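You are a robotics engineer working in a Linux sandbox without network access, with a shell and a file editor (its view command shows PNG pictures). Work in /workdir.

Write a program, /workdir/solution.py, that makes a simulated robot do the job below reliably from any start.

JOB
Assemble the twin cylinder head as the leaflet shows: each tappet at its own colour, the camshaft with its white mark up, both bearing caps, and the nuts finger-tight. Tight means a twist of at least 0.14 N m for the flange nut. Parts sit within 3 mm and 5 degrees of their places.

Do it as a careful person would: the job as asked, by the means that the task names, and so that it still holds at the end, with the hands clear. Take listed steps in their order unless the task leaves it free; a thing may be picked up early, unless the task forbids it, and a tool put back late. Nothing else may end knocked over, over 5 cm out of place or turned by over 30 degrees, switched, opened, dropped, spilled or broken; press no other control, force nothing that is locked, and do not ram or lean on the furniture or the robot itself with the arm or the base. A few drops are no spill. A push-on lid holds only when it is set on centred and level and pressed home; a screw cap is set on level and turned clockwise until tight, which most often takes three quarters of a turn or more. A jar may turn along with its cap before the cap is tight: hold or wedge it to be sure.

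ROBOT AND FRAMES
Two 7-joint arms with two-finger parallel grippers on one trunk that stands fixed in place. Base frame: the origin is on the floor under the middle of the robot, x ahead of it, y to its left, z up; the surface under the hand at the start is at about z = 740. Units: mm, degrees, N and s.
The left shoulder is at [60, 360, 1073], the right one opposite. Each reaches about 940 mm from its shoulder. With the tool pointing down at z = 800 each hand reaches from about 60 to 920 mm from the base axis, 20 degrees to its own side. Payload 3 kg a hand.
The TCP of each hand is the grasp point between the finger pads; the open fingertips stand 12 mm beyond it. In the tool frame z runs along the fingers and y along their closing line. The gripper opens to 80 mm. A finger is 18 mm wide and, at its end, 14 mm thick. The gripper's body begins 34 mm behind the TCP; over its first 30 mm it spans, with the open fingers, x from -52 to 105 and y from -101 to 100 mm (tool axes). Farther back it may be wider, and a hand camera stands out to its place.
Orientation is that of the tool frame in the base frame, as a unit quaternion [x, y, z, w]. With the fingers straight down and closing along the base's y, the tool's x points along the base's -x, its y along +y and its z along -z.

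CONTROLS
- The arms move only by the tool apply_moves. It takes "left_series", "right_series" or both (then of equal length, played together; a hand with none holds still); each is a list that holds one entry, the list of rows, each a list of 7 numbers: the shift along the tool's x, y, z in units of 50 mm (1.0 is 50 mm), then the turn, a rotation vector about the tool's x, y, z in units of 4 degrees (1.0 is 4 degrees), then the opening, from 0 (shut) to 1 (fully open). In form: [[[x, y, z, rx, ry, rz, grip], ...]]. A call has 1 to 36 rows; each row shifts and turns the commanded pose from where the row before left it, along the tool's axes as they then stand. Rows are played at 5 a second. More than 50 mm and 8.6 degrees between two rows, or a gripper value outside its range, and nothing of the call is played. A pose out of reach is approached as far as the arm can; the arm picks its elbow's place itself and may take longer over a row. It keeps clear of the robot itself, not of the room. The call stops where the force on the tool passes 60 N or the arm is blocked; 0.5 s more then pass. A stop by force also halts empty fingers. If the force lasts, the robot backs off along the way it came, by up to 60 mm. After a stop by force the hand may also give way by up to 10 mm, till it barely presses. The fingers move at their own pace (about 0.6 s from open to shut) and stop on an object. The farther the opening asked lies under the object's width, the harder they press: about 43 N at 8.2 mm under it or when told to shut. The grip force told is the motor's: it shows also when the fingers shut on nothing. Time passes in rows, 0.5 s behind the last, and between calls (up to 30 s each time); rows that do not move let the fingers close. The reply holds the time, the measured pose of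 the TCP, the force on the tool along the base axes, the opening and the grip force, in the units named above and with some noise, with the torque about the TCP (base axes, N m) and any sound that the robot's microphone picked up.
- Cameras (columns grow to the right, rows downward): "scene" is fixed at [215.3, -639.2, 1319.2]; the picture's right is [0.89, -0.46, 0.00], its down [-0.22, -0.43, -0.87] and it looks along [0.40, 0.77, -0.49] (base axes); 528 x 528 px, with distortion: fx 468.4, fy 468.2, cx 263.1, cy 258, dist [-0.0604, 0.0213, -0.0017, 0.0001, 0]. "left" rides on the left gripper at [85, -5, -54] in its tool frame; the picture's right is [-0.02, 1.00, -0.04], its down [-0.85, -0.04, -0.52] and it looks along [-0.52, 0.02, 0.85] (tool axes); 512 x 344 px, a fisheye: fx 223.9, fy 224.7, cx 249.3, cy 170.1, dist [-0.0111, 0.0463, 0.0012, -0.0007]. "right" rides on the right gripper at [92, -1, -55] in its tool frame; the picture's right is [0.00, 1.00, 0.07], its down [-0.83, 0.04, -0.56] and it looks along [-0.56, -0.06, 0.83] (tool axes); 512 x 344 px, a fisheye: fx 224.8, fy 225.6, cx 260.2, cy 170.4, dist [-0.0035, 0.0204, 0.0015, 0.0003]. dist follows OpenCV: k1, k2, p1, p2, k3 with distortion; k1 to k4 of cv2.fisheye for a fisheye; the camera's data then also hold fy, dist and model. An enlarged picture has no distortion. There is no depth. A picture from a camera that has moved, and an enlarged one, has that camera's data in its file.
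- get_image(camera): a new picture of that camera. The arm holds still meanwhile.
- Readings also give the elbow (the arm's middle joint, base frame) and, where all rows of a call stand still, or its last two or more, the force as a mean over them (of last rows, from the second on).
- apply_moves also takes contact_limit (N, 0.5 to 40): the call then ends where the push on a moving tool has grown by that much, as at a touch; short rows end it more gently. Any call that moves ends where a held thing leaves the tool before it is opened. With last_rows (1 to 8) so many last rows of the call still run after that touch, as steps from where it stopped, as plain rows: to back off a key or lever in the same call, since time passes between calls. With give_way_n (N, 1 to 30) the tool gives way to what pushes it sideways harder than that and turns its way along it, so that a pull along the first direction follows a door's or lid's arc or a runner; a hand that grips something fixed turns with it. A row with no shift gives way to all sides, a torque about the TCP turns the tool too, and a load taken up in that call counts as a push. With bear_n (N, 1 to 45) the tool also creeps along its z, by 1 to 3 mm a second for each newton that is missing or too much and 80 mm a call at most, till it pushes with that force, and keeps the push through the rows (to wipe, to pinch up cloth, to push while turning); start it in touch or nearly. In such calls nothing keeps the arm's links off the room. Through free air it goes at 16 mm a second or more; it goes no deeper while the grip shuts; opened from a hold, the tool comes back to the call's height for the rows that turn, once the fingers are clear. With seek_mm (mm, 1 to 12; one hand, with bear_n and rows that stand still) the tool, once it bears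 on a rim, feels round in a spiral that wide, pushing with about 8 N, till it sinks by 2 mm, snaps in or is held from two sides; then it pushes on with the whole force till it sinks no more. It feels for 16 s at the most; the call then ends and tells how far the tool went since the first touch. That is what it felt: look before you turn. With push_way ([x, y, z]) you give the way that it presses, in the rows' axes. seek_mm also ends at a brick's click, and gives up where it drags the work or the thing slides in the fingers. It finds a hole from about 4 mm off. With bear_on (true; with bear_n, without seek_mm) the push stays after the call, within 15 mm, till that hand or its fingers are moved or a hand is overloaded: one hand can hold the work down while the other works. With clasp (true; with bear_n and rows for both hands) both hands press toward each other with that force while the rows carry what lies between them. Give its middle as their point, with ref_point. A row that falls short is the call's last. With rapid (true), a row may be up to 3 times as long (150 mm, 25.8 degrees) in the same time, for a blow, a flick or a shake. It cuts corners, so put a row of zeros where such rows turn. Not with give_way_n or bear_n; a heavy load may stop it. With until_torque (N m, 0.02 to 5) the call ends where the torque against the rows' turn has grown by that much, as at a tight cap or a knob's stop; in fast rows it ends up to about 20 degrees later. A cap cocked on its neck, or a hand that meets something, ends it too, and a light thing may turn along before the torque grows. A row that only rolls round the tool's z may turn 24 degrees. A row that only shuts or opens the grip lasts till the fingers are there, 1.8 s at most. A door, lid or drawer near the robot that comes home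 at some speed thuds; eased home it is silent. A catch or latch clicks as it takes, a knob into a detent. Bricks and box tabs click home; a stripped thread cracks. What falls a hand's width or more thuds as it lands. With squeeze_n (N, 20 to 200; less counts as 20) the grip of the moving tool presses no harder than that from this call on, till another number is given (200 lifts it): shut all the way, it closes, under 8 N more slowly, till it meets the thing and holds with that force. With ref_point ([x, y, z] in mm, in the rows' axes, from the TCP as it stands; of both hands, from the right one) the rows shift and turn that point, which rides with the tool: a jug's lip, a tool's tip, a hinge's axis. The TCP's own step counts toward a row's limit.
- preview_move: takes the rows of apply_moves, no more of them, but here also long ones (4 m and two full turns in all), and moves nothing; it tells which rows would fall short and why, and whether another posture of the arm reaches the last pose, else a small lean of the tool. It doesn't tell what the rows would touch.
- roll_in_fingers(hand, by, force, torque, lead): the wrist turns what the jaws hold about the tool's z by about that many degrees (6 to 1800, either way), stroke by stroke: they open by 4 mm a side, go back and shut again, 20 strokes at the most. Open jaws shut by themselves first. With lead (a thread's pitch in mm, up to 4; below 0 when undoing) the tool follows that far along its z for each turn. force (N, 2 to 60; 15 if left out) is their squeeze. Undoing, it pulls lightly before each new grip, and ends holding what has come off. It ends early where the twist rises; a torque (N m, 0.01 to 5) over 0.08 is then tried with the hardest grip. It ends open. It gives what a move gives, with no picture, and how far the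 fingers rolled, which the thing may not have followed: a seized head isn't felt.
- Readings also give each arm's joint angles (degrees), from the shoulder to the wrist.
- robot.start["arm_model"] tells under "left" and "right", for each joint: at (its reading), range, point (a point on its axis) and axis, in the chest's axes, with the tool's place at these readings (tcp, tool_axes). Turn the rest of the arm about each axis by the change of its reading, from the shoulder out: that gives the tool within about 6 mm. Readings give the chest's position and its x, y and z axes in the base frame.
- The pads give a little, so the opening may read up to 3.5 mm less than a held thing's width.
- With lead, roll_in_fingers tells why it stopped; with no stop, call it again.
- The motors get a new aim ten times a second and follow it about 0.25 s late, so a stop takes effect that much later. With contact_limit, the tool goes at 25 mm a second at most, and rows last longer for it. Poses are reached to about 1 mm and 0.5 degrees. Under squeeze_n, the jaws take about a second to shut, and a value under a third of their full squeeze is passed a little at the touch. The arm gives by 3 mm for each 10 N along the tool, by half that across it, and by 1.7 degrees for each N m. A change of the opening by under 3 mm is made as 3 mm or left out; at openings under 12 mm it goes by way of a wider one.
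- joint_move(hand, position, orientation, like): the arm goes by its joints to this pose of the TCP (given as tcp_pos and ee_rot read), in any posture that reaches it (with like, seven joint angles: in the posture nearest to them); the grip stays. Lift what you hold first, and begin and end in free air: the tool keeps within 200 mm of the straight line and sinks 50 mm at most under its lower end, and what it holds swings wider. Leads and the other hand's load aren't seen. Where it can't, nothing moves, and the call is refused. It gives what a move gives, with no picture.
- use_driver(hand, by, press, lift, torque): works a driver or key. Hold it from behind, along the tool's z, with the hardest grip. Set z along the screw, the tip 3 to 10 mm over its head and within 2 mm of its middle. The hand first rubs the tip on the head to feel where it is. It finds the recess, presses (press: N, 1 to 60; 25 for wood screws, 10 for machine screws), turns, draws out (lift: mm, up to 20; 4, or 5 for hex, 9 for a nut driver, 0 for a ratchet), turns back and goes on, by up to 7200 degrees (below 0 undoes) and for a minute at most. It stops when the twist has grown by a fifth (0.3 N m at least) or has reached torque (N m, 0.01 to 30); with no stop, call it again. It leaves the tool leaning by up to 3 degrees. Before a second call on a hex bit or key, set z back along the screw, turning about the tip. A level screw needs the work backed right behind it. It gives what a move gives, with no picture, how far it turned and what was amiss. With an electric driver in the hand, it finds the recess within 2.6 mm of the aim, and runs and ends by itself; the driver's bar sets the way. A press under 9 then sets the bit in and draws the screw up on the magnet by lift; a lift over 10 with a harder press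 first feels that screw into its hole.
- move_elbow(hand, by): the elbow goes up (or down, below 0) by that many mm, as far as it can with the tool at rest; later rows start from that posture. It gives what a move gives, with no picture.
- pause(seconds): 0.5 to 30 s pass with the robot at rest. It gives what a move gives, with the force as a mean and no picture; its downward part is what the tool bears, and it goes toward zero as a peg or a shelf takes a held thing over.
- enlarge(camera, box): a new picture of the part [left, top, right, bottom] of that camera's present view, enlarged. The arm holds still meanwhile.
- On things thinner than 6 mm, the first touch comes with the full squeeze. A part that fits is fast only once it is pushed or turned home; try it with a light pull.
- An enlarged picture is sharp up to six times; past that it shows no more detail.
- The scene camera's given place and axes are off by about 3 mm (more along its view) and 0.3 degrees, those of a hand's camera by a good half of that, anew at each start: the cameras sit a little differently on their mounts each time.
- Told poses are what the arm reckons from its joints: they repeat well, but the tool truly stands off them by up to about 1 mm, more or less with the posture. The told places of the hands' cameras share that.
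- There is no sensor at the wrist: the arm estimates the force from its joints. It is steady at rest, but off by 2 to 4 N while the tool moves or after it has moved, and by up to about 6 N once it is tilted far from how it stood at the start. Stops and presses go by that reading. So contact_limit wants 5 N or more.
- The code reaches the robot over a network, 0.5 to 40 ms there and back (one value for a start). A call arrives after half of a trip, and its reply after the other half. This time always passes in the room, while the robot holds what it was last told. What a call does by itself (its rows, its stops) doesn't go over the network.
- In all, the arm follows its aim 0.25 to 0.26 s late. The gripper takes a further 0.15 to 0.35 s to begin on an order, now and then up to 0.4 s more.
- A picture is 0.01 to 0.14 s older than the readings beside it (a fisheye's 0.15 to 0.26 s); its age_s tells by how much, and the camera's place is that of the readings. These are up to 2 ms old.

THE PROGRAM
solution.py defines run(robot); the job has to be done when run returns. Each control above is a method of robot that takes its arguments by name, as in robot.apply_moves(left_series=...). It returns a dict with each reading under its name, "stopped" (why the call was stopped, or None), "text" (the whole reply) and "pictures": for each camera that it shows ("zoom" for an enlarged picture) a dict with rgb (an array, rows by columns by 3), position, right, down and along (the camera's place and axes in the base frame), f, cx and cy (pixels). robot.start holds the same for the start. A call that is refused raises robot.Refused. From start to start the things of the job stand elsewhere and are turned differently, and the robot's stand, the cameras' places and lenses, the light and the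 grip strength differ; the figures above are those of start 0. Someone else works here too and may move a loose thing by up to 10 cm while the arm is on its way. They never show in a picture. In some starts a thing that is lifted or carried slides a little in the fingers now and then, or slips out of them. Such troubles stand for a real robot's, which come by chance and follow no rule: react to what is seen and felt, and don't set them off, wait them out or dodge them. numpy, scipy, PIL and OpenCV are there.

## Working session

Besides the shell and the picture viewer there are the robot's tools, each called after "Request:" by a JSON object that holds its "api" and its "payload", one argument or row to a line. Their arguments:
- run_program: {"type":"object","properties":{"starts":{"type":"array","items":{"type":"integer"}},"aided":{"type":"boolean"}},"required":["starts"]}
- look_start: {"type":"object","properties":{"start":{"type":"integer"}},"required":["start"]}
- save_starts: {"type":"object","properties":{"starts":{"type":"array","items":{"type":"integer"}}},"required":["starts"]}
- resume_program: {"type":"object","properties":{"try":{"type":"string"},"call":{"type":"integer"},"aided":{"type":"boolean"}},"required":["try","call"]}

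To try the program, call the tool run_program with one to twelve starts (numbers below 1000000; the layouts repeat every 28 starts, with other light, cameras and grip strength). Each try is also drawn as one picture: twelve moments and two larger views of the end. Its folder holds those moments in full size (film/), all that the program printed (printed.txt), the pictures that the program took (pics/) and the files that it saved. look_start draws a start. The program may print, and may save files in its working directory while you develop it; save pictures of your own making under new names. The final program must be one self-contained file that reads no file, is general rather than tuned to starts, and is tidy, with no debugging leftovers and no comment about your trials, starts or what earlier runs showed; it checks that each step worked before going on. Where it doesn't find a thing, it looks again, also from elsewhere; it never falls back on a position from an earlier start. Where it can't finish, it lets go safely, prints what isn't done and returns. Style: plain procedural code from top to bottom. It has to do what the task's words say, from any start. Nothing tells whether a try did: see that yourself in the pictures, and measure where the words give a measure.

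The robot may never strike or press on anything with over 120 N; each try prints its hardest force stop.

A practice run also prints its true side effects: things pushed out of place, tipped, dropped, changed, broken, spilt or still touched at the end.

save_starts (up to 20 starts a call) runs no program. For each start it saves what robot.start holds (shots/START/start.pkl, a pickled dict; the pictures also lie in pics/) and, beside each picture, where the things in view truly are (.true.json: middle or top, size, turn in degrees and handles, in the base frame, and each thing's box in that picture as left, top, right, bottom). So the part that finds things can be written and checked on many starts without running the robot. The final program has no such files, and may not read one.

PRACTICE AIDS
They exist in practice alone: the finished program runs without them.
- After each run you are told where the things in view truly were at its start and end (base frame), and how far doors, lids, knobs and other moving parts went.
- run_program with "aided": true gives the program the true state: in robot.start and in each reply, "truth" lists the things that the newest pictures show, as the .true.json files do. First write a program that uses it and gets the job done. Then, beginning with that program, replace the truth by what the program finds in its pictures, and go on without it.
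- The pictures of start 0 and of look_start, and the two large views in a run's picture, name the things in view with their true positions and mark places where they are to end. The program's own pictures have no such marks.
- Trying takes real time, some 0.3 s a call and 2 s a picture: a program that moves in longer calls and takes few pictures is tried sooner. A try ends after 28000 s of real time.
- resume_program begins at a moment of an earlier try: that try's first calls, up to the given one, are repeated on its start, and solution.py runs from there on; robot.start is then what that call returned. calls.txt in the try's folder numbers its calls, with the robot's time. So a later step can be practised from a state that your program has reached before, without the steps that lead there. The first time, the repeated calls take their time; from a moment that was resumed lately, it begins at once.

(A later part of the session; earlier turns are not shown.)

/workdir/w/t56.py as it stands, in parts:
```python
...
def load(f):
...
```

View /workdir/w/end0.png

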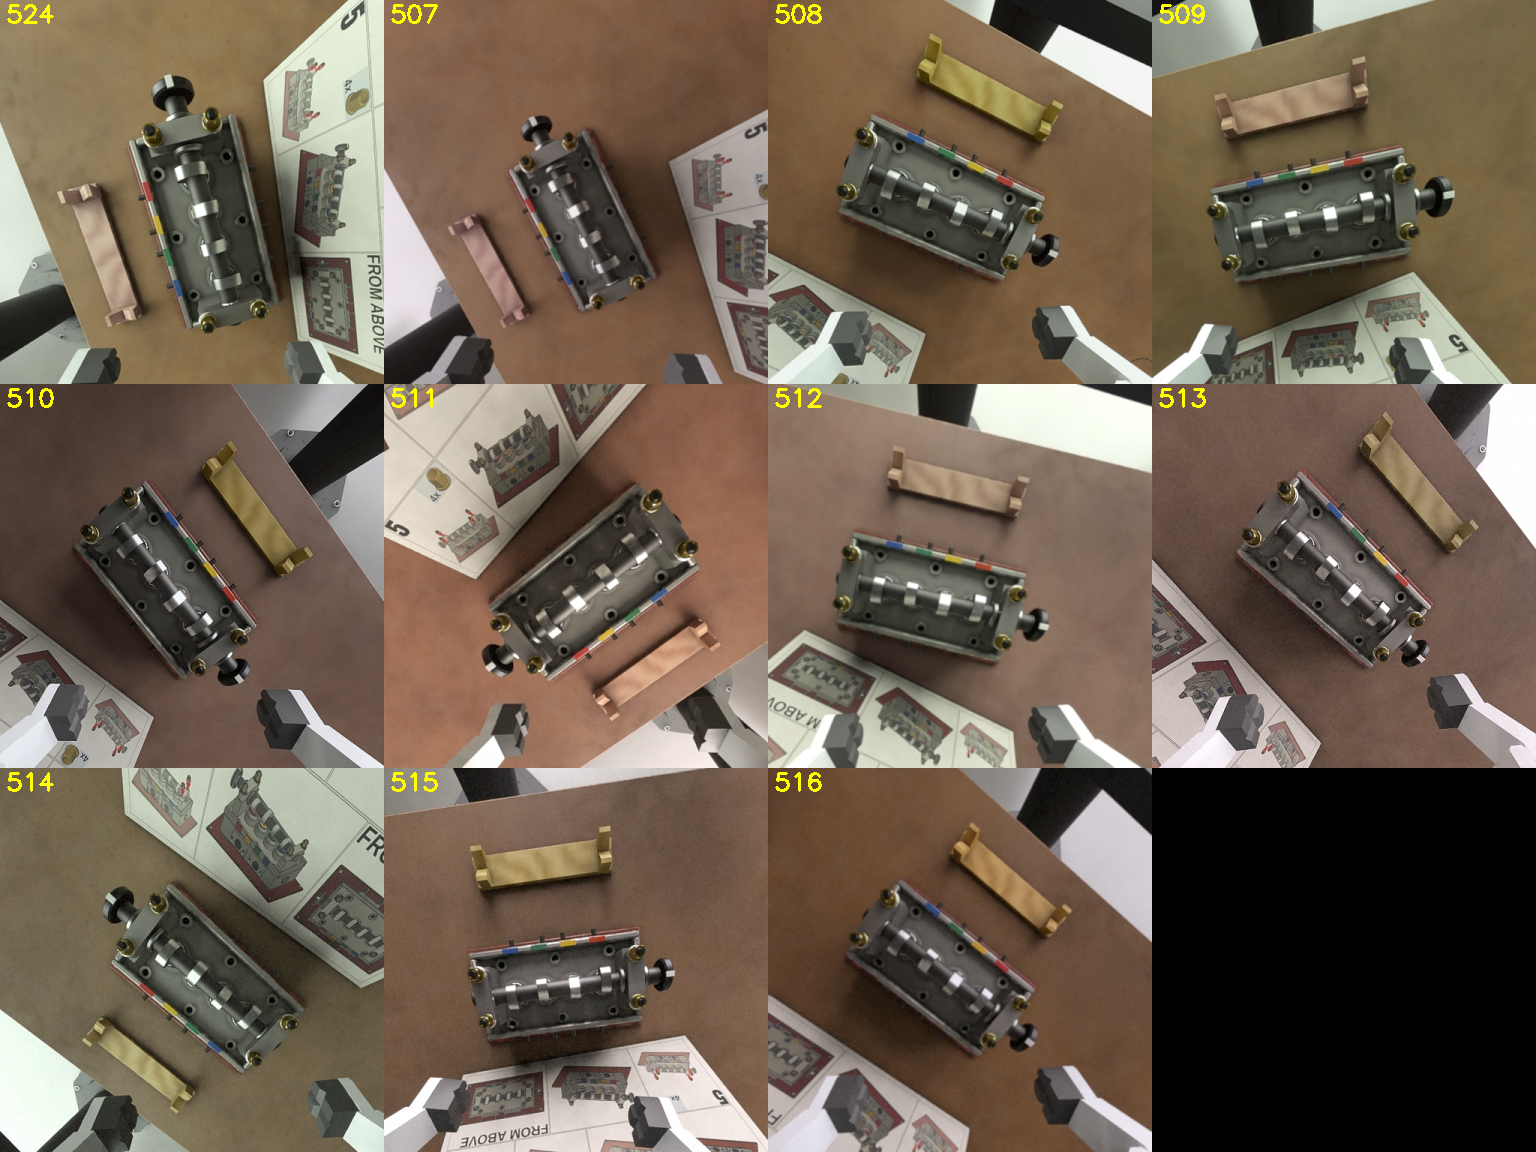

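Request:
{"api": "run_program", "payload": {
  "starts": [517,518,519,520,521,522,523,525,526,527,528,529]
}}

```text
start 517: the program ran to its end; ended at 1466 s after 575 calls; force stops 0; side effects: none; picture: runs/079_start517/film.png
truly, at the start (base frame, mm): red tappet middle [667.0, 328.0, 759.0], turned -40.0 degrees; yellow tappet middle [573.0, 332.0, 759.0], turned -65.0 degrees; green tappet middle [539.0, 519.0, 759.0], turned -96.0 degrees; blue tappet middle [484.0, 288.0, 759.0], turned 35.0 degrees; camshaft middle [513.0, 92.0, 778.0], turned -89.0 degrees; bearing cap middle [877.0, -140.0, 755.0], turned 91.0 degrees; bearing cap middle [767.0, -288.0, 755.0], turned 178.0 degrees; flange nut middle [473.0, -80.0, 754.0], turned 179.0 degrees; flange nut middle [461.0, -117.0, 754.0], turned -114.0 degrees; flange nut middle [593.0, -115.0, 754.0], turned 10.0 degrees; flange nut middle [634.0, -363.0, 754.0], turned -118.0 degrees
truly, at the end (base frame, mm): red tappet middle [693.0, 137.0, 832.0], turned -125.0 degrees; yellow tappet middle [693.0, 100.0, 832.0], turned -65.0 degrees; green tappet middle [694.0, 63.0, 832.0], turned -89.0 degrees; blue tappet middle [694.0, 26.0, 832.0], turned 32.0 degrees; camshaft middle [693.0, 94.0, 857.0], turned -89.0 degrees; bearing cap middle [695.0, -7.0, 865.0], turned 90.0 degrees; bearing cap middle [693.0, 170.0, 865.0], turned -90.0 degrees; flange nut middle [667.0, 169.0, 880.0], turned 14.0 degrees; flange nut middle [719.0, 170.0, 880.0], turned 75.0 degrees; flange nut middle [721.0, -7.0, 880.0], turned -150.0 degrees; flange nut middle [669.0, -7.0, 880.0], turned 74.0 degrees
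The cylinder head is assembled.

start 518: the program ran to its end; ended at 1411 s after 579 calls; force stops 0; side effects: none; picture: runs/079_start518/film.png
truly, at the start (base frame, mm): red tappet middle [628.0, 160.0, 757.0], turned 151.0 degrees; yellow tappet middle [670.0, 271.0, 757.0], turned 75.0 degrees; green tappet middle [483.0, 373.0, 757.0], turned -170.0 degrees; blue tappet middle [510.0, 173.0, 757.0], turned 100.0 degrees; camshaft middle [421.0, -61.0, 766.0], turned -62.0 degrees; bearing cap middle [639.0, -264.0, 753.0], turned 104.0 degrees; bearing cap middle [622.0, -362.0, 753.0], turned 138.0 degrees; flange nut middle [495.0, -249.0, 751.0], turned 4.0 degrees; flange nut middle [503.0, -372.0, 751.0], turned -24.0 degrees; flange nut middle [509.0, -201.0, 751.0], turned 140.0 degrees; flange nut middle [357.0, -230.0, 751.0], turned -118.0 degrees
truly, at the end (base frame, mm): red tappet middle [604.0, 7.0, 835.0], turned 112.0 degrees; yellow tappet middle [598.0, -32.0, 835.0], turned 67.0 degrees; green tappet middle [593.0, -72.0, 835.0], turned -164.0 degrees; blue tappet middle [587.0, -112.0, 835.0], turned 108.0 degrees; camshaft middle [597.0, -38.0, 863.0], turned -98.0 degrees; bearing cap middle [582.0, -146.0, 872.0], turned 82.0 degrees; bearing cap middle [608.0, 42.0, 872.0], turned 81.0 degrees; flange nut middle [581.0, 46.0, 888.0], turned 111.0 degrees; flange nut middle [636.0, 38.0, 888.0], turned 110.0 degrees; flange nut middle [555.0, -142.0, 888.0], turned -117.0 degrees; flange nut middle [610.0, -150.0, 888.0], turned -9.0 degrees
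The cylinder head is assembled.

start 519: the program ran to its end; ended at 1469 s after 561 calls; force stops 0; side effects: none; picture: runs/079_start519/film.png
truly, at the start (base frame, mm): red tappet middle [508.0, 413.0, 743.0], turned 70.0 degrees; yellow tappet middle [399.0, 308.0, 743.0], turned -100.0 degrees; green tappet middle [645.0, 506.0, 743.0], turned 143.0 degrees; blue tappet middle [459.0, 398.0, 743.0], turned 9.0 degrees; camshaft middle [412.0, 133.0, 762.0], turned -92.0 degrees; bearing cap middle [654.0, -120.0, 739.0], turned 107.0 degrees; bearing cap middle [537.0, -120.0, 739.0], turned 39.0 degrees; flange nut middle [379.0, -59.0, 737.0], turned 135.0 degrees; flange nut middle [485.0, -73.0, 737.0], turned 36.0 degrees; flange nut middle [413.0, -143.0, 737.0], turned -58.0 degrees; flange nut middle [373.0, -204.0, 737.0], turned -80.0 degrees
truly, at the end (base frame, mm): red tappet middle [593.0, 172.0, 817.0], turned -19.0 degrees; yellow tappet middle [592.0, 134.0, 817.0], turned -117.0 degrees; green tappet middle [591.0, 96.0, 817.0], turned 142.0 degrees; blue tappet middle [589.0, 58.0, 817.0], turned -23.0 degrees; camshaft middle [592.0, 128.0, 842.0], turned -92.0 degrees; bearing cap middle [589.0, 25.0, 851.0], turned 87.0 degrees; bearing cap middle [594.0, 205.0, 851.0], turned 88.0 degrees; flange nut middle [562.0, 26.0, 866.0], turned 11.0 degrees; flange nut middle [620.0, 204.0, 866.0], turned -93.0 degrees; flange nut middle [567.0, 206.0, 866.0], turned 175.0 degrees; flange nut middle [615.0, 24.0, 866.0], turned 161.0 degrees
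The cylinder head is assembled.

start 520: the program ran to its end; ended at 2099 s after 1116 calls; force stops 0; side effects: none; picture: runs/079_start520/film.png
truly, at the start (base frame, mm): red tappet middle [775.0, 194.0, 750.0], turned -134.0 degrees; yellow tappet middle [658.0, 39.0, 750.0], turned -130.0 degrees; green tappet middle [663.0, 213.0, 750.0], turned 37.0 degrees; blue tappet middle [764.0, 126.0, 750.0], turned -142.0 degrees; camshaft middle [583.0, -26.0, 769.0], turned -104.0 degrees; bearing cap middle [727.0, -265.0, 746.0], turned -37.0 degrees; bearing cap middle [804.0, -363.0, 746.0], turned 148.0 degrees; flange nut middle [502.0, -111.0, 744.0], turned -3.0 degrees; flange nut middle [630.0, -377.0, 744.0], turned 85.0 degrees; flange nut middle [693.0, -235.0, 744.0], turned -150.0 degrees; flange nut middle [523.0, -210.0, 744.0], turned -110.0 degrees
truly, at the end (base frame, mm): red tappet middle [769.0, -29.0, 824.0], turned 126.0 degrees; yellow tappet middle [759.0, -66.0, 824.0], turned 178.0 degrees; green tappet middle [750.0, -102.0, 824.0], turned -61.0 degrees; blue tappet middle [740.0, -139.0, 824.0], turned -81.0 degrees; camshaft middle [758.0, -71.0, 849.0], turned -104.0 degrees; bearing cap middle [777.0, 3.0, 858.0], turned -104.0 degrees; bearing cap middle [732.0, -171.0, 858.0], turned 75.0 degrees; flange nut middle [758.0, -178.0, 873.0], turned -141.0 degrees; flange nut middle [802.0, -4.0, 873.0], turned 23.0 degrees; flange nut middle [706.0, -164.0, 873.0], turned 69.0 degrees; flange nut middle [751.0, 9.0, 873.0], turned -111.0 degrees
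A tappet was laid down for a new grip.
The cylinder head is assembled.

start 521: the program ran to its end; ended at 1509 s after 621 calls; force stops 0; side effects: none; picture: runs/079_start521/film.png
truly, at the start (base frame, mm): red tappet middle [554.0, 160.0, 757.0], turned -3.0 degrees; yellow tappet middle [765.0, 292.0, 757.0], turned 55.0 degrees; green tappet middle [593.0, 265.0, 757.0], turned -156.0 degrees; blue tappet middle [791.0, 226.0, 757.0], turned 156.0 degrees; camshaft middle [545.0, -5.0, 776.0], turned -95.0 degrees; bearing cap middle [591.0, -214.0, 753.0], turned -157.0 degrees; bearing cap middle [776.0, -347.0, 753.0], turned -48.0 degrees; flange nut middle [728.0, -208.0, 751.0], turned -3.0 degrees; flange nut middle [618.0, -372.0, 751.0], turned -54.0 degrees; flange nut middle [626.0, -319.0, 751.0], turned -100.0 degrees; flange nut middle [551.0, -383.0, 751.0], turned -66.0 degrees
truly, at the end (base frame, mm): red tappet middle [728.0, 25.0, 834.0], turned -32.0 degrees; yellow tappet middle [725.0, -14.0, 834.0], turned 50.0 degrees; green tappet middle [722.0, -53.0, 834.0], turned -161.0 degrees; blue tappet middle [718.0, -93.0, 834.0], turned 120.0 degrees; camshaft middle [724.0, -19.0, 861.0], turned -95.0 degrees; bearing cap middle [731.0, 60.0, 870.0], turned 84.0 degrees; bearing cap middle [715.0, -127.0, 870.0], turned -95.0 degrees; flange nut middle [688.0, -125.0, 885.0], turned -141.0 degrees; flange nut middle [743.0, -129.0, 885.0], turned 160.0 degrees; flange nut middle [703.0, 62.0, 885.0], turned -36.0 degrees; flange nut middle [759.0, 58.0, 885.0], turned -157.0 degrees
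A nut does not show where it was seen before.
The cylinder head is assembled.

start 522: the program ran to its end; ended at 1599 s after 657 calls; force stops 0; side effects: none; picture: runs/079_start522/film.png
truly, at the start (base frame, mm): red tappet middle [486.0, 216.0, 759.0], turned -104.0 degrees; yellow tappet middle [389.0, 383.0, 759.0], turned 165.0 degrees; green tappet middle [443.0, 134.0, 759.0], turned 146.0 degrees; blue tappet middle [379.0, 128.0, 759.0], turned 97.0 degrees; camshaft middle [399.0, -46.0, 777.0], turned -94.0 degrees; bearing cap middle [488.0, -238.0, 755.0], turned 115.0 degrees; bearing cap middle [418.0, -465.0, 755.0], turned -141.0 degrees; flange nut middle [409.0, -365.0, 753.0], turned 0.0 degrees; flange nut middle [483.0, -322.0, 753.0], turned 65.0 degrees; flange nut middle [389.0, -305.0, 753.0], turned -165.0 degrees; flange nut middle [516.0, -382.0, 753.0], turned 157.0 degrees; leaflet middle [763.0, -156.0, 883.0], turned -100.0 degrees
truly, at the end (base frame, mm): red tappet middle [581.0, -15.0, 832.0], turned -17.0 degrees; yellow tappet middle [579.0, -52.0, 832.0], turned 107.0 degrees; green tappet middle [576.0, -90.0, 832.0], turned 144.0 degrees; blue tappet middle [574.0, -127.0, 832.0], turned 96.0 degrees; camshaft middle [578.0, -58.0, 857.0], turned -94.0 degrees; bearing cap middle [583.0, 18.0, 866.0], turned 85.0 degrees; bearing cap middle [572.0, -159.0, 866.0], turned -95.0 degrees; flange nut middle [557.0, 19.0, 881.0], turned 103.0 degrees; flange nut middle [546.0, -158.0, 881.0], turned 172.0 degrees; flange nut middle [598.0, -161.0, 881.0], turned -53.0 degrees; flange nut middle [609.0, 16.0, 881.0], turned -84.0 degrees
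A tappet has slipped out of the fingers.
A nut has slipped out of the fingers.
The cylinder head is assembled.

start 523: the program ran to its end; ended at 1386 s after 549 calls; force stops 0; side effects: none; picture: runs/079_start523/film.png
truly, at the start (base frame, mm): red tappet middle [581.0, -11.0, 760.0], turned 17.0 degrees; yellow tappet middle [667.0, -45.0, 760.0], turned -130.0 degrees; green tappet middle [720.0, 70.0, 760.0], turned 55.0 degrees; blue tappet middle [586.0, 94.0, 760.0], turned 84.0 degrees; camshaft middle [522.0, -169.0, 779.0], turned -104.0 degrees; bearing cap middle [549.0, -521.0, 756.0], turned 17.0 degrees; bearing cap middle [558.0, -625.0, 756.0], turned 64.0 degrees; flange nut middle [443.0, -412.0, 754.0], turned 74.0 degrees; flange nut middle [411.0, -461.0, 754.0], turned -159.0 degrees; flange nut middle [558.0, -383.0, 754.0], turned 34.0 degrees; flange nut middle [484.0, -476.0, 754.0], turned 141.0 degrees
truly, at the end (base frame, mm): red tappet middle [707.0, -171.0, 835.0], turned 79.0 degrees; yellow tappet middle [697.0, -208.0, 835.0], turned -130.0 degrees; green tappet middle [688.0, -246.0, 835.0], turned 55.0 degrees; blue tappet middle [678.0, -283.0, 835.0], turned 110.0 degrees; camshaft middle [696.0, -214.0, 862.0], turned -104.0 degrees; bearing cap middle [715.0, -138.0, 870.0], turned 76.0 degrees; bearing cap middle [670.0, -316.0, 870.0], turned 75.0 degrees; flange nut middle [689.0, -132.0, 886.0], turned -67.0 degrees; flange nut middle [644.0, -309.0, 886.0], turned 53.0 degrees; flange nut middle [696.0, -323.0, 886.0], turned -112.0 degrees; flange nut middle [741.0, -145.0, 886.0], turned 23.0 degrees
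The cylinder head is assembled.

start 525: the program ran to its end; ended at 1591 s after 578 calls; force stops 0; side effects: none; picture: runs/079_start525/film.png
truly, at the start (base frame, mm): red tappet middle [565.0, 402.0, 749.0], turned 52.0 degrees; yellow tappet middle [452.0, 227.0, 749.0], turned -46.0 degrees; green tappet middle [573.0, 346.0, 749.0], turned -97.0 degrees; blue tappet middle [583.0, 229.0, 749.0], turned -154.0 degrees; camshaft middle [495.0, 67.0, 769.0], turned -90.0 degrees; bearing cap middle [629.0, -187.0, 745.0], turned 98.0 degrees; bearing cap middle [698.0, -332.0, 745.0], turned 102.0 degrees; flange nut middle [552.0, -123.0, 743.0], turned 178.0 degrees; flange nut middle [462.0, -175.0, 743.0], turned 159.0 degrees; flange nut middle [486.0, -125.0, 743.0], turned 58.0 degrees; flange nut middle [519.0, -293.0, 743.0], turned -41.0 degrees
truly, at the end (base frame, mm): red tappet middle [674.0, 114.0, 828.0], turned -36.0 degrees; yellow tappet middle [674.0, 74.0, 828.0], turned -44.0 degrees; green tappet middle [675.0, 33.0, 828.0], turned -97.0 degrees; blue tappet middle [675.0, -7.0, 828.0], turned -140.0 degrees; camshaft middle [675.0, 67.0, 856.0], turned -90.0 degrees; bearing cap middle [675.0, -43.0, 865.0], turned 90.0 degrees; bearing cap middle [674.0, 151.0, 865.0], turned -90.0 degrees; flange nut middle [646.0, 150.0, 882.0], turned 65.0 degrees; flange nut middle [703.0, 150.0, 882.0], turned 50.0 degrees; flange nut middle [703.0, -43.0, 882.0], turned -85.0 degrees; flange nut middle [646.0, -43.0, 882.0], turned -159.0 degrees
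A cap has slipped out of the fingers.
A nut does not show where it was seen before.
The cylinder head is assembled.

start 526: the program ran to its end; ended at 1398 s after 536 calls; force stops 0; side effects: none; picture: runs/079_start526/film.png
truly, at the start (base frame, mm): red tappet middle [694.0, 113.0, 760.0], turned 90.0 degrees; yellow tappet middle [578.0, 258.0, 760.0], turned 142.0 degrees; green tappet middle [488.0, 219.0, 760.0], turned 169.0 degrees; blue tappet middle [569.0, 143.0, 760.0], turned 83.0 degrees; camshaft middle [493.0, -54.0, 768.0], turned -130.0 degrees; bearing cap middle [617.0, -440.0, 756.0], turned -161.0 degrees; bearing cap middle [566.0, -519.0, 756.0], turned 29.0 degrees; flange nut middle [458.0, -342.0, 754.0], turned -19.0 degrees; flange nut middle [399.0, -425.0, 754.0], turned 86.0 degrees; flange nut middle [564.0, -341.0, 754.0], turned -27.0 degrees; flange nut middle [514.0, -501.0, 754.0], turned -88.0 degrees
truly, at the end (base frame, mm): red tappet middle [653.0, -79.0, 837.0], turned -8.0 degrees; yellow tappet middle [648.0, -117.0, 837.0], turned 140.0 degrees; green tappet middle [642.0, -157.0, 837.0], turned -154.0 degrees; blue tappet middle [636.0, -196.0, 837.0], turned 134.0 degrees; camshaft middle [647.0, -123.0, 864.0], turned -98.0 degrees; bearing cap middle [631.0, -230.0, 873.0], turned -98.0 degrees; bearing cap middle [658.0, -44.0, 873.0], turned 81.0 degrees; flange nut middle [686.0, -48.0, 889.0], turned -177.0 degrees; flange nut middle [603.0, -226.0, 889.0], turned -86.0 degrees; flange nut middle [658.0, -234.0, 889.0], turned 168.0 degrees; flange nut middle [631.0, -40.0, 889.0], turned 109.0 degrees
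The cylinder head is assembled.

start 527: the program ran to its end; ended at 1363 s after 605 calls; force stops 0; side effects: none; picture: runs/079_start527/film.png
truly, at the start (base frame, mm): red tappet middle [404.0, 496.0, 746.0], turned 105.0 degrees; yellow tappet middle [473.0, 468.0, 746.0], turned 176.0 degrees; green tappet middle [435.0, 610.0, 746.0], turned -66.0 degrees; blue tappet middle [577.0, 485.0, 746.0], turned -21.0 degrees; camshaft middle [422.0, 196.0, 765.0], turned -80.0 degrees; bearing cap middle [646.0, -26.0, 742.0], turned 46.0 degrees; bearing cap middle [760.0, -73.0, 742.0], turned -85.0 degrees; flange nut middle [468.0, 46.0, 740.0], turned -136.0 degrees; flange nut middle [447.0, -122.0, 740.0], turned -24.0 degrees; flange nut middle [480.0, 156.0, 740.0], turned -71.0 degrees; flange nut middle [525.0, 2.0, 740.0], turned -96.0 degrees
truly, at the end (base frame, mm): red tappet middle [591.0, 272.0, 822.0], turned 21.0 degrees; yellow tappet middle [599.0, 234.0, 822.0], turned 171.0 degrees; green tappet middle [606.0, 196.0, 822.0], turned -71.0 degrees; blue tappet middle [612.0, 158.0, 822.0], turned -25.0 degrees; camshaft middle [600.0, 228.0, 848.0], turned -80.0 degrees; bearing cap middle [586.0, 306.0, 857.0], turned 100.0 degrees; bearing cap middle [618.0, 125.0, 857.0], turned -80.0 degrees; flange nut middle [612.0, 310.0, 872.0], turned 145.0 degrees; flange nut middle [559.0, 300.0, 872.0], turned -102.0 degrees; flange nut middle [592.0, 120.0, 872.0], turned -138.0 degrees; flange nut middle [645.0, 129.0, 872.0], turned -165.0 degrees
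A tappet does not show where it was seen before.
The cylinder head is assembled.

start 528: the program ran to its end; ended at 1659 s after 676 calls; force stops 0; side effects: none; picture: runs/079_start528/film.png
truly, at the start (base frame, mm): red tappet middle [581.0, 313.0, 746.0], turned -111.0 degrees; yellow tappet middle [675.0, 259.0, 746.0], turned 116.0 degrees; green tappet middle [614.0, 250.0, 746.0], turned 167.0 degrees; blue tappet middle [818.0, 262.0, 746.0], turned -107.0 degrees; camshaft middle [585.0, 59.0, 765.0], turned -100.0 degrees; bearing cap middle [814.0, -218.0, 742.0], turned -49.0 degrees; bearing cap middle [757.0, -317.0, 742.0], turned 0.0 degrees; flange nut middle [558.0, -124.0, 740.0], turned 51.0 degrees; flange nut middle [550.0, -307.0, 740.0], turned 77.0 degrees; flange nut middle [632.0, -50.0, 740.0], turned 12.0 degrees; flange nut middle [609.0, -260.0, 740.0], turned 83.0 degrees
truly, at the end (base frame, mm): red tappet middle [769.0, 72.0, 820.0], turned 149.0 degrees; yellow tappet middle [763.0, 34.0, 820.0], turned 120.0 degrees; green tappet middle [756.0, -3.0, 820.0], turned 171.0 degrees; blue tappet middle [750.0, -41.0, 820.0], turned 138.0 degrees; camshaft middle [762.0, 29.0, 846.0], turned -100.0 degrees; bearing cap middle [745.0, -73.0, 855.0], turned -100.0 degrees; bearing cap middle [775.0, 105.0, 855.0], turned -100.0 degrees; flange nut middle [801.0, 100.0, 870.0], turned 102.0 degrees; flange nut middle [749.0, 109.0, 870.0], turned -169.0 degrees; flange nut middle [771.0, -78.0, 870.0], turned 99.0 degrees; flange nut middle [718.0, -69.0, 870.0], turned 130.0 degrees
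A nut has slipped out of the fingers.
A nut has slipped out of the fingers.
A nut was laid down for a new grip.
A nut was laid down for a new grip.
The cylinder head is assembled.

start 529: the program ran to its end; ended at 1376 s after 559 calls; force stops 0; side effects: none; picture: runs/079_start529/film.png
truly, at the start (base frame, mm): red tappet middle [730.0, 224.0, 742.0], turned 54.0 degrees; yellow tappet middle [689.0, 308.0, 742.0], turned -20.0 degrees; green tappet middle [480.0, 357.0, 742.0], turned -38.0 degrees; blue tappet middle [536.0, 278.0, 742.0], turned -77.0 degrees; camshaft middle [429.0, 83.0, 761.0], turned -91.0 degrees; bearing cap middle [620.0, -181.0, 739.0], turned 17.0 degrees; bearing cap middle [593.0, -263.0, 739.0], turned 129.0 degrees; flange nut middle [422.0, -105.0, 737.0], turned -37.0 degrees; flange nut middle [499.0, -181.0, 737.0], turned -32.0 degrees; flange nut middle [380.0, -65.0, 737.0], turned -89.0 degrees; flange nut middle [441.0, -214.0, 737.0], turned -27.0 degrees
truly, at the end (base frame, mm): red tappet middle [610.0, 123.0, 816.0], turned -36.0 degrees; yellow tappet middle [609.0, 85.0, 816.0], turned -24.0 degrees; green tappet middle [608.0, 47.0, 816.0], turned -39.0 degrees; blue tappet middle [608.0, 10.0, 816.0], turned -77.0 degrees; camshaft middle [609.0, 79.0, 842.0], turned -91.0 degrees; bearing cap middle [607.0, -23.0, 851.0], turned 88.0 degrees; bearing cap middle [610.0, 157.0, 851.0], turned 88.0 degrees; flange nut middle [581.0, -23.0, 866.0], turned 61.0 degrees; flange nut middle [634.0, -24.0, 866.0], turned 76.0 degrees; flange nut middle [584.0, 157.0, 866.0], turned 15.0 degrees; flange nut middle [637.0, 156.0, 866.0], turned 76.0 degrees
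A nut does not show where it was seen before.
The cylinder head is assembled.
```

```bash
cd /workdir; cmp solution.py w/final_078.py && cmp solution.py runs/079_start529/solution.py && echo "solution.py is the file that was run"; python3 - <<'E'
import json
d=json.load(open('w/ends.json'))
d.update({
'079_start517':[[693,94,857],-89,[695,-7],[693,170]],
'079_start518':[[597,-38,863],-98,[582,-146],[608,42]],
'079_start519':[[592,128,842],-92,[589,25],[594,205]],
'079_start520':[[758,-71,849],-104,[777,3],[732,-171]],
'079_start521':[[724,-19,861],-95,[731,60],[715,-127]],
'079_start522':[[578,-58,857],-94,[583,18],[572,-159]],
'079_start523':[[696,-214,862],-104,[715,-138],[670,-316]],
'079_start525':[[675,67,856],-90,[675,-43],[674,151]],
'079_start526':[[647,-123,864],-98,[631,-230],[658,-44]],
'079_start527':[[600,228,848],-80,[586,306],[618,125]],
'079_start528':[[762,29,846],-100,[745,-73],[775,105]],
'079_start529':[[609,79,842],-91,[607,-23],[610,157]]})
json.dump(d,open('w/ends.json','w'))
E
python3 w/endcheck.py 079; grep -nE "^(import|from) " solution.py; grep -nE "open\(|pickle|truth|\.save\(|imwrite" solution.py; grep -l "slipped" runs/07[89]_*/printed.txt | wc -l; grep -h "slipped" runs/07[89]_*/printed.txt | sort | uniq -c
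```

```text
solution.py is the file that was run
079_start517 fit roll 0.6 mark alone 0.0 score 0.43
079_start518 fit roll 0.3 mark alone 1.0 score 0.41
079_start519 fit roll -0.3 mark alone 2.0 score 0.36
079_start520 fit roll -0.0 mark alone 1.0 score 0.41
079_start521 fit roll 0.5 mark alone 1.0 score 0.22
079_start522 fit roll 0.2 mark alone 1.0 score 0.38
079_start523 fit roll 0.3 mark alone 0.0 score 0.43
079_start525 fit roll 0.1 mark alone -1.0 score 0.45
079_start526 fit roll -0.3 mark alone 0.0 score 0.40
079_start527 fit roll 0.8 mark alone 1.0 score 0.41
079_start528 fit roll -0.5 mark alone -3.0 score 0.46
079_start529 fit roll -0.6 mark alone -2.0 score 0.43
8:import itertools
9:from types import SimpleNamespace
11:import cv2
12:import numpy as np
13:from scipy import ndimage
14:from scipy.spatial import ConvexHull
15:from scipy.spatial.transform import Rotation
5
      2 A cap has slipped out of the fingers.
      4 A nut has slipped out of the fingers.
      1 A tappet has slipped out of the fingers.
```

View /workdir/w/end0.png

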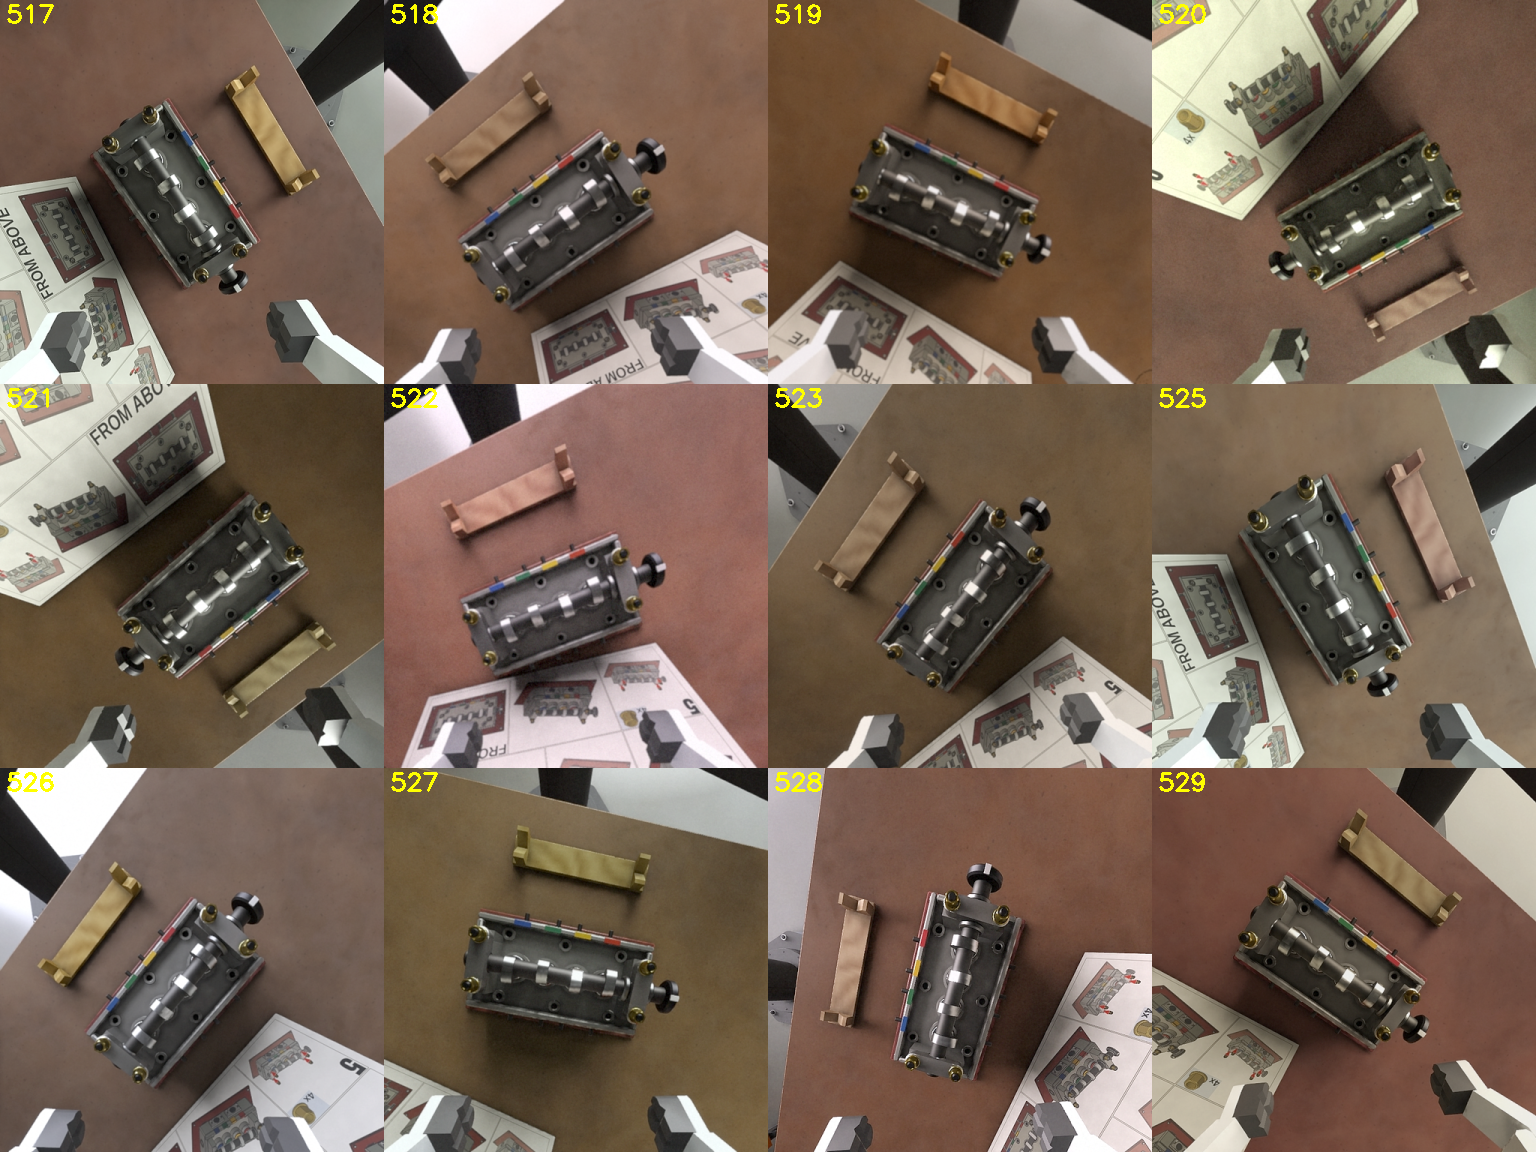

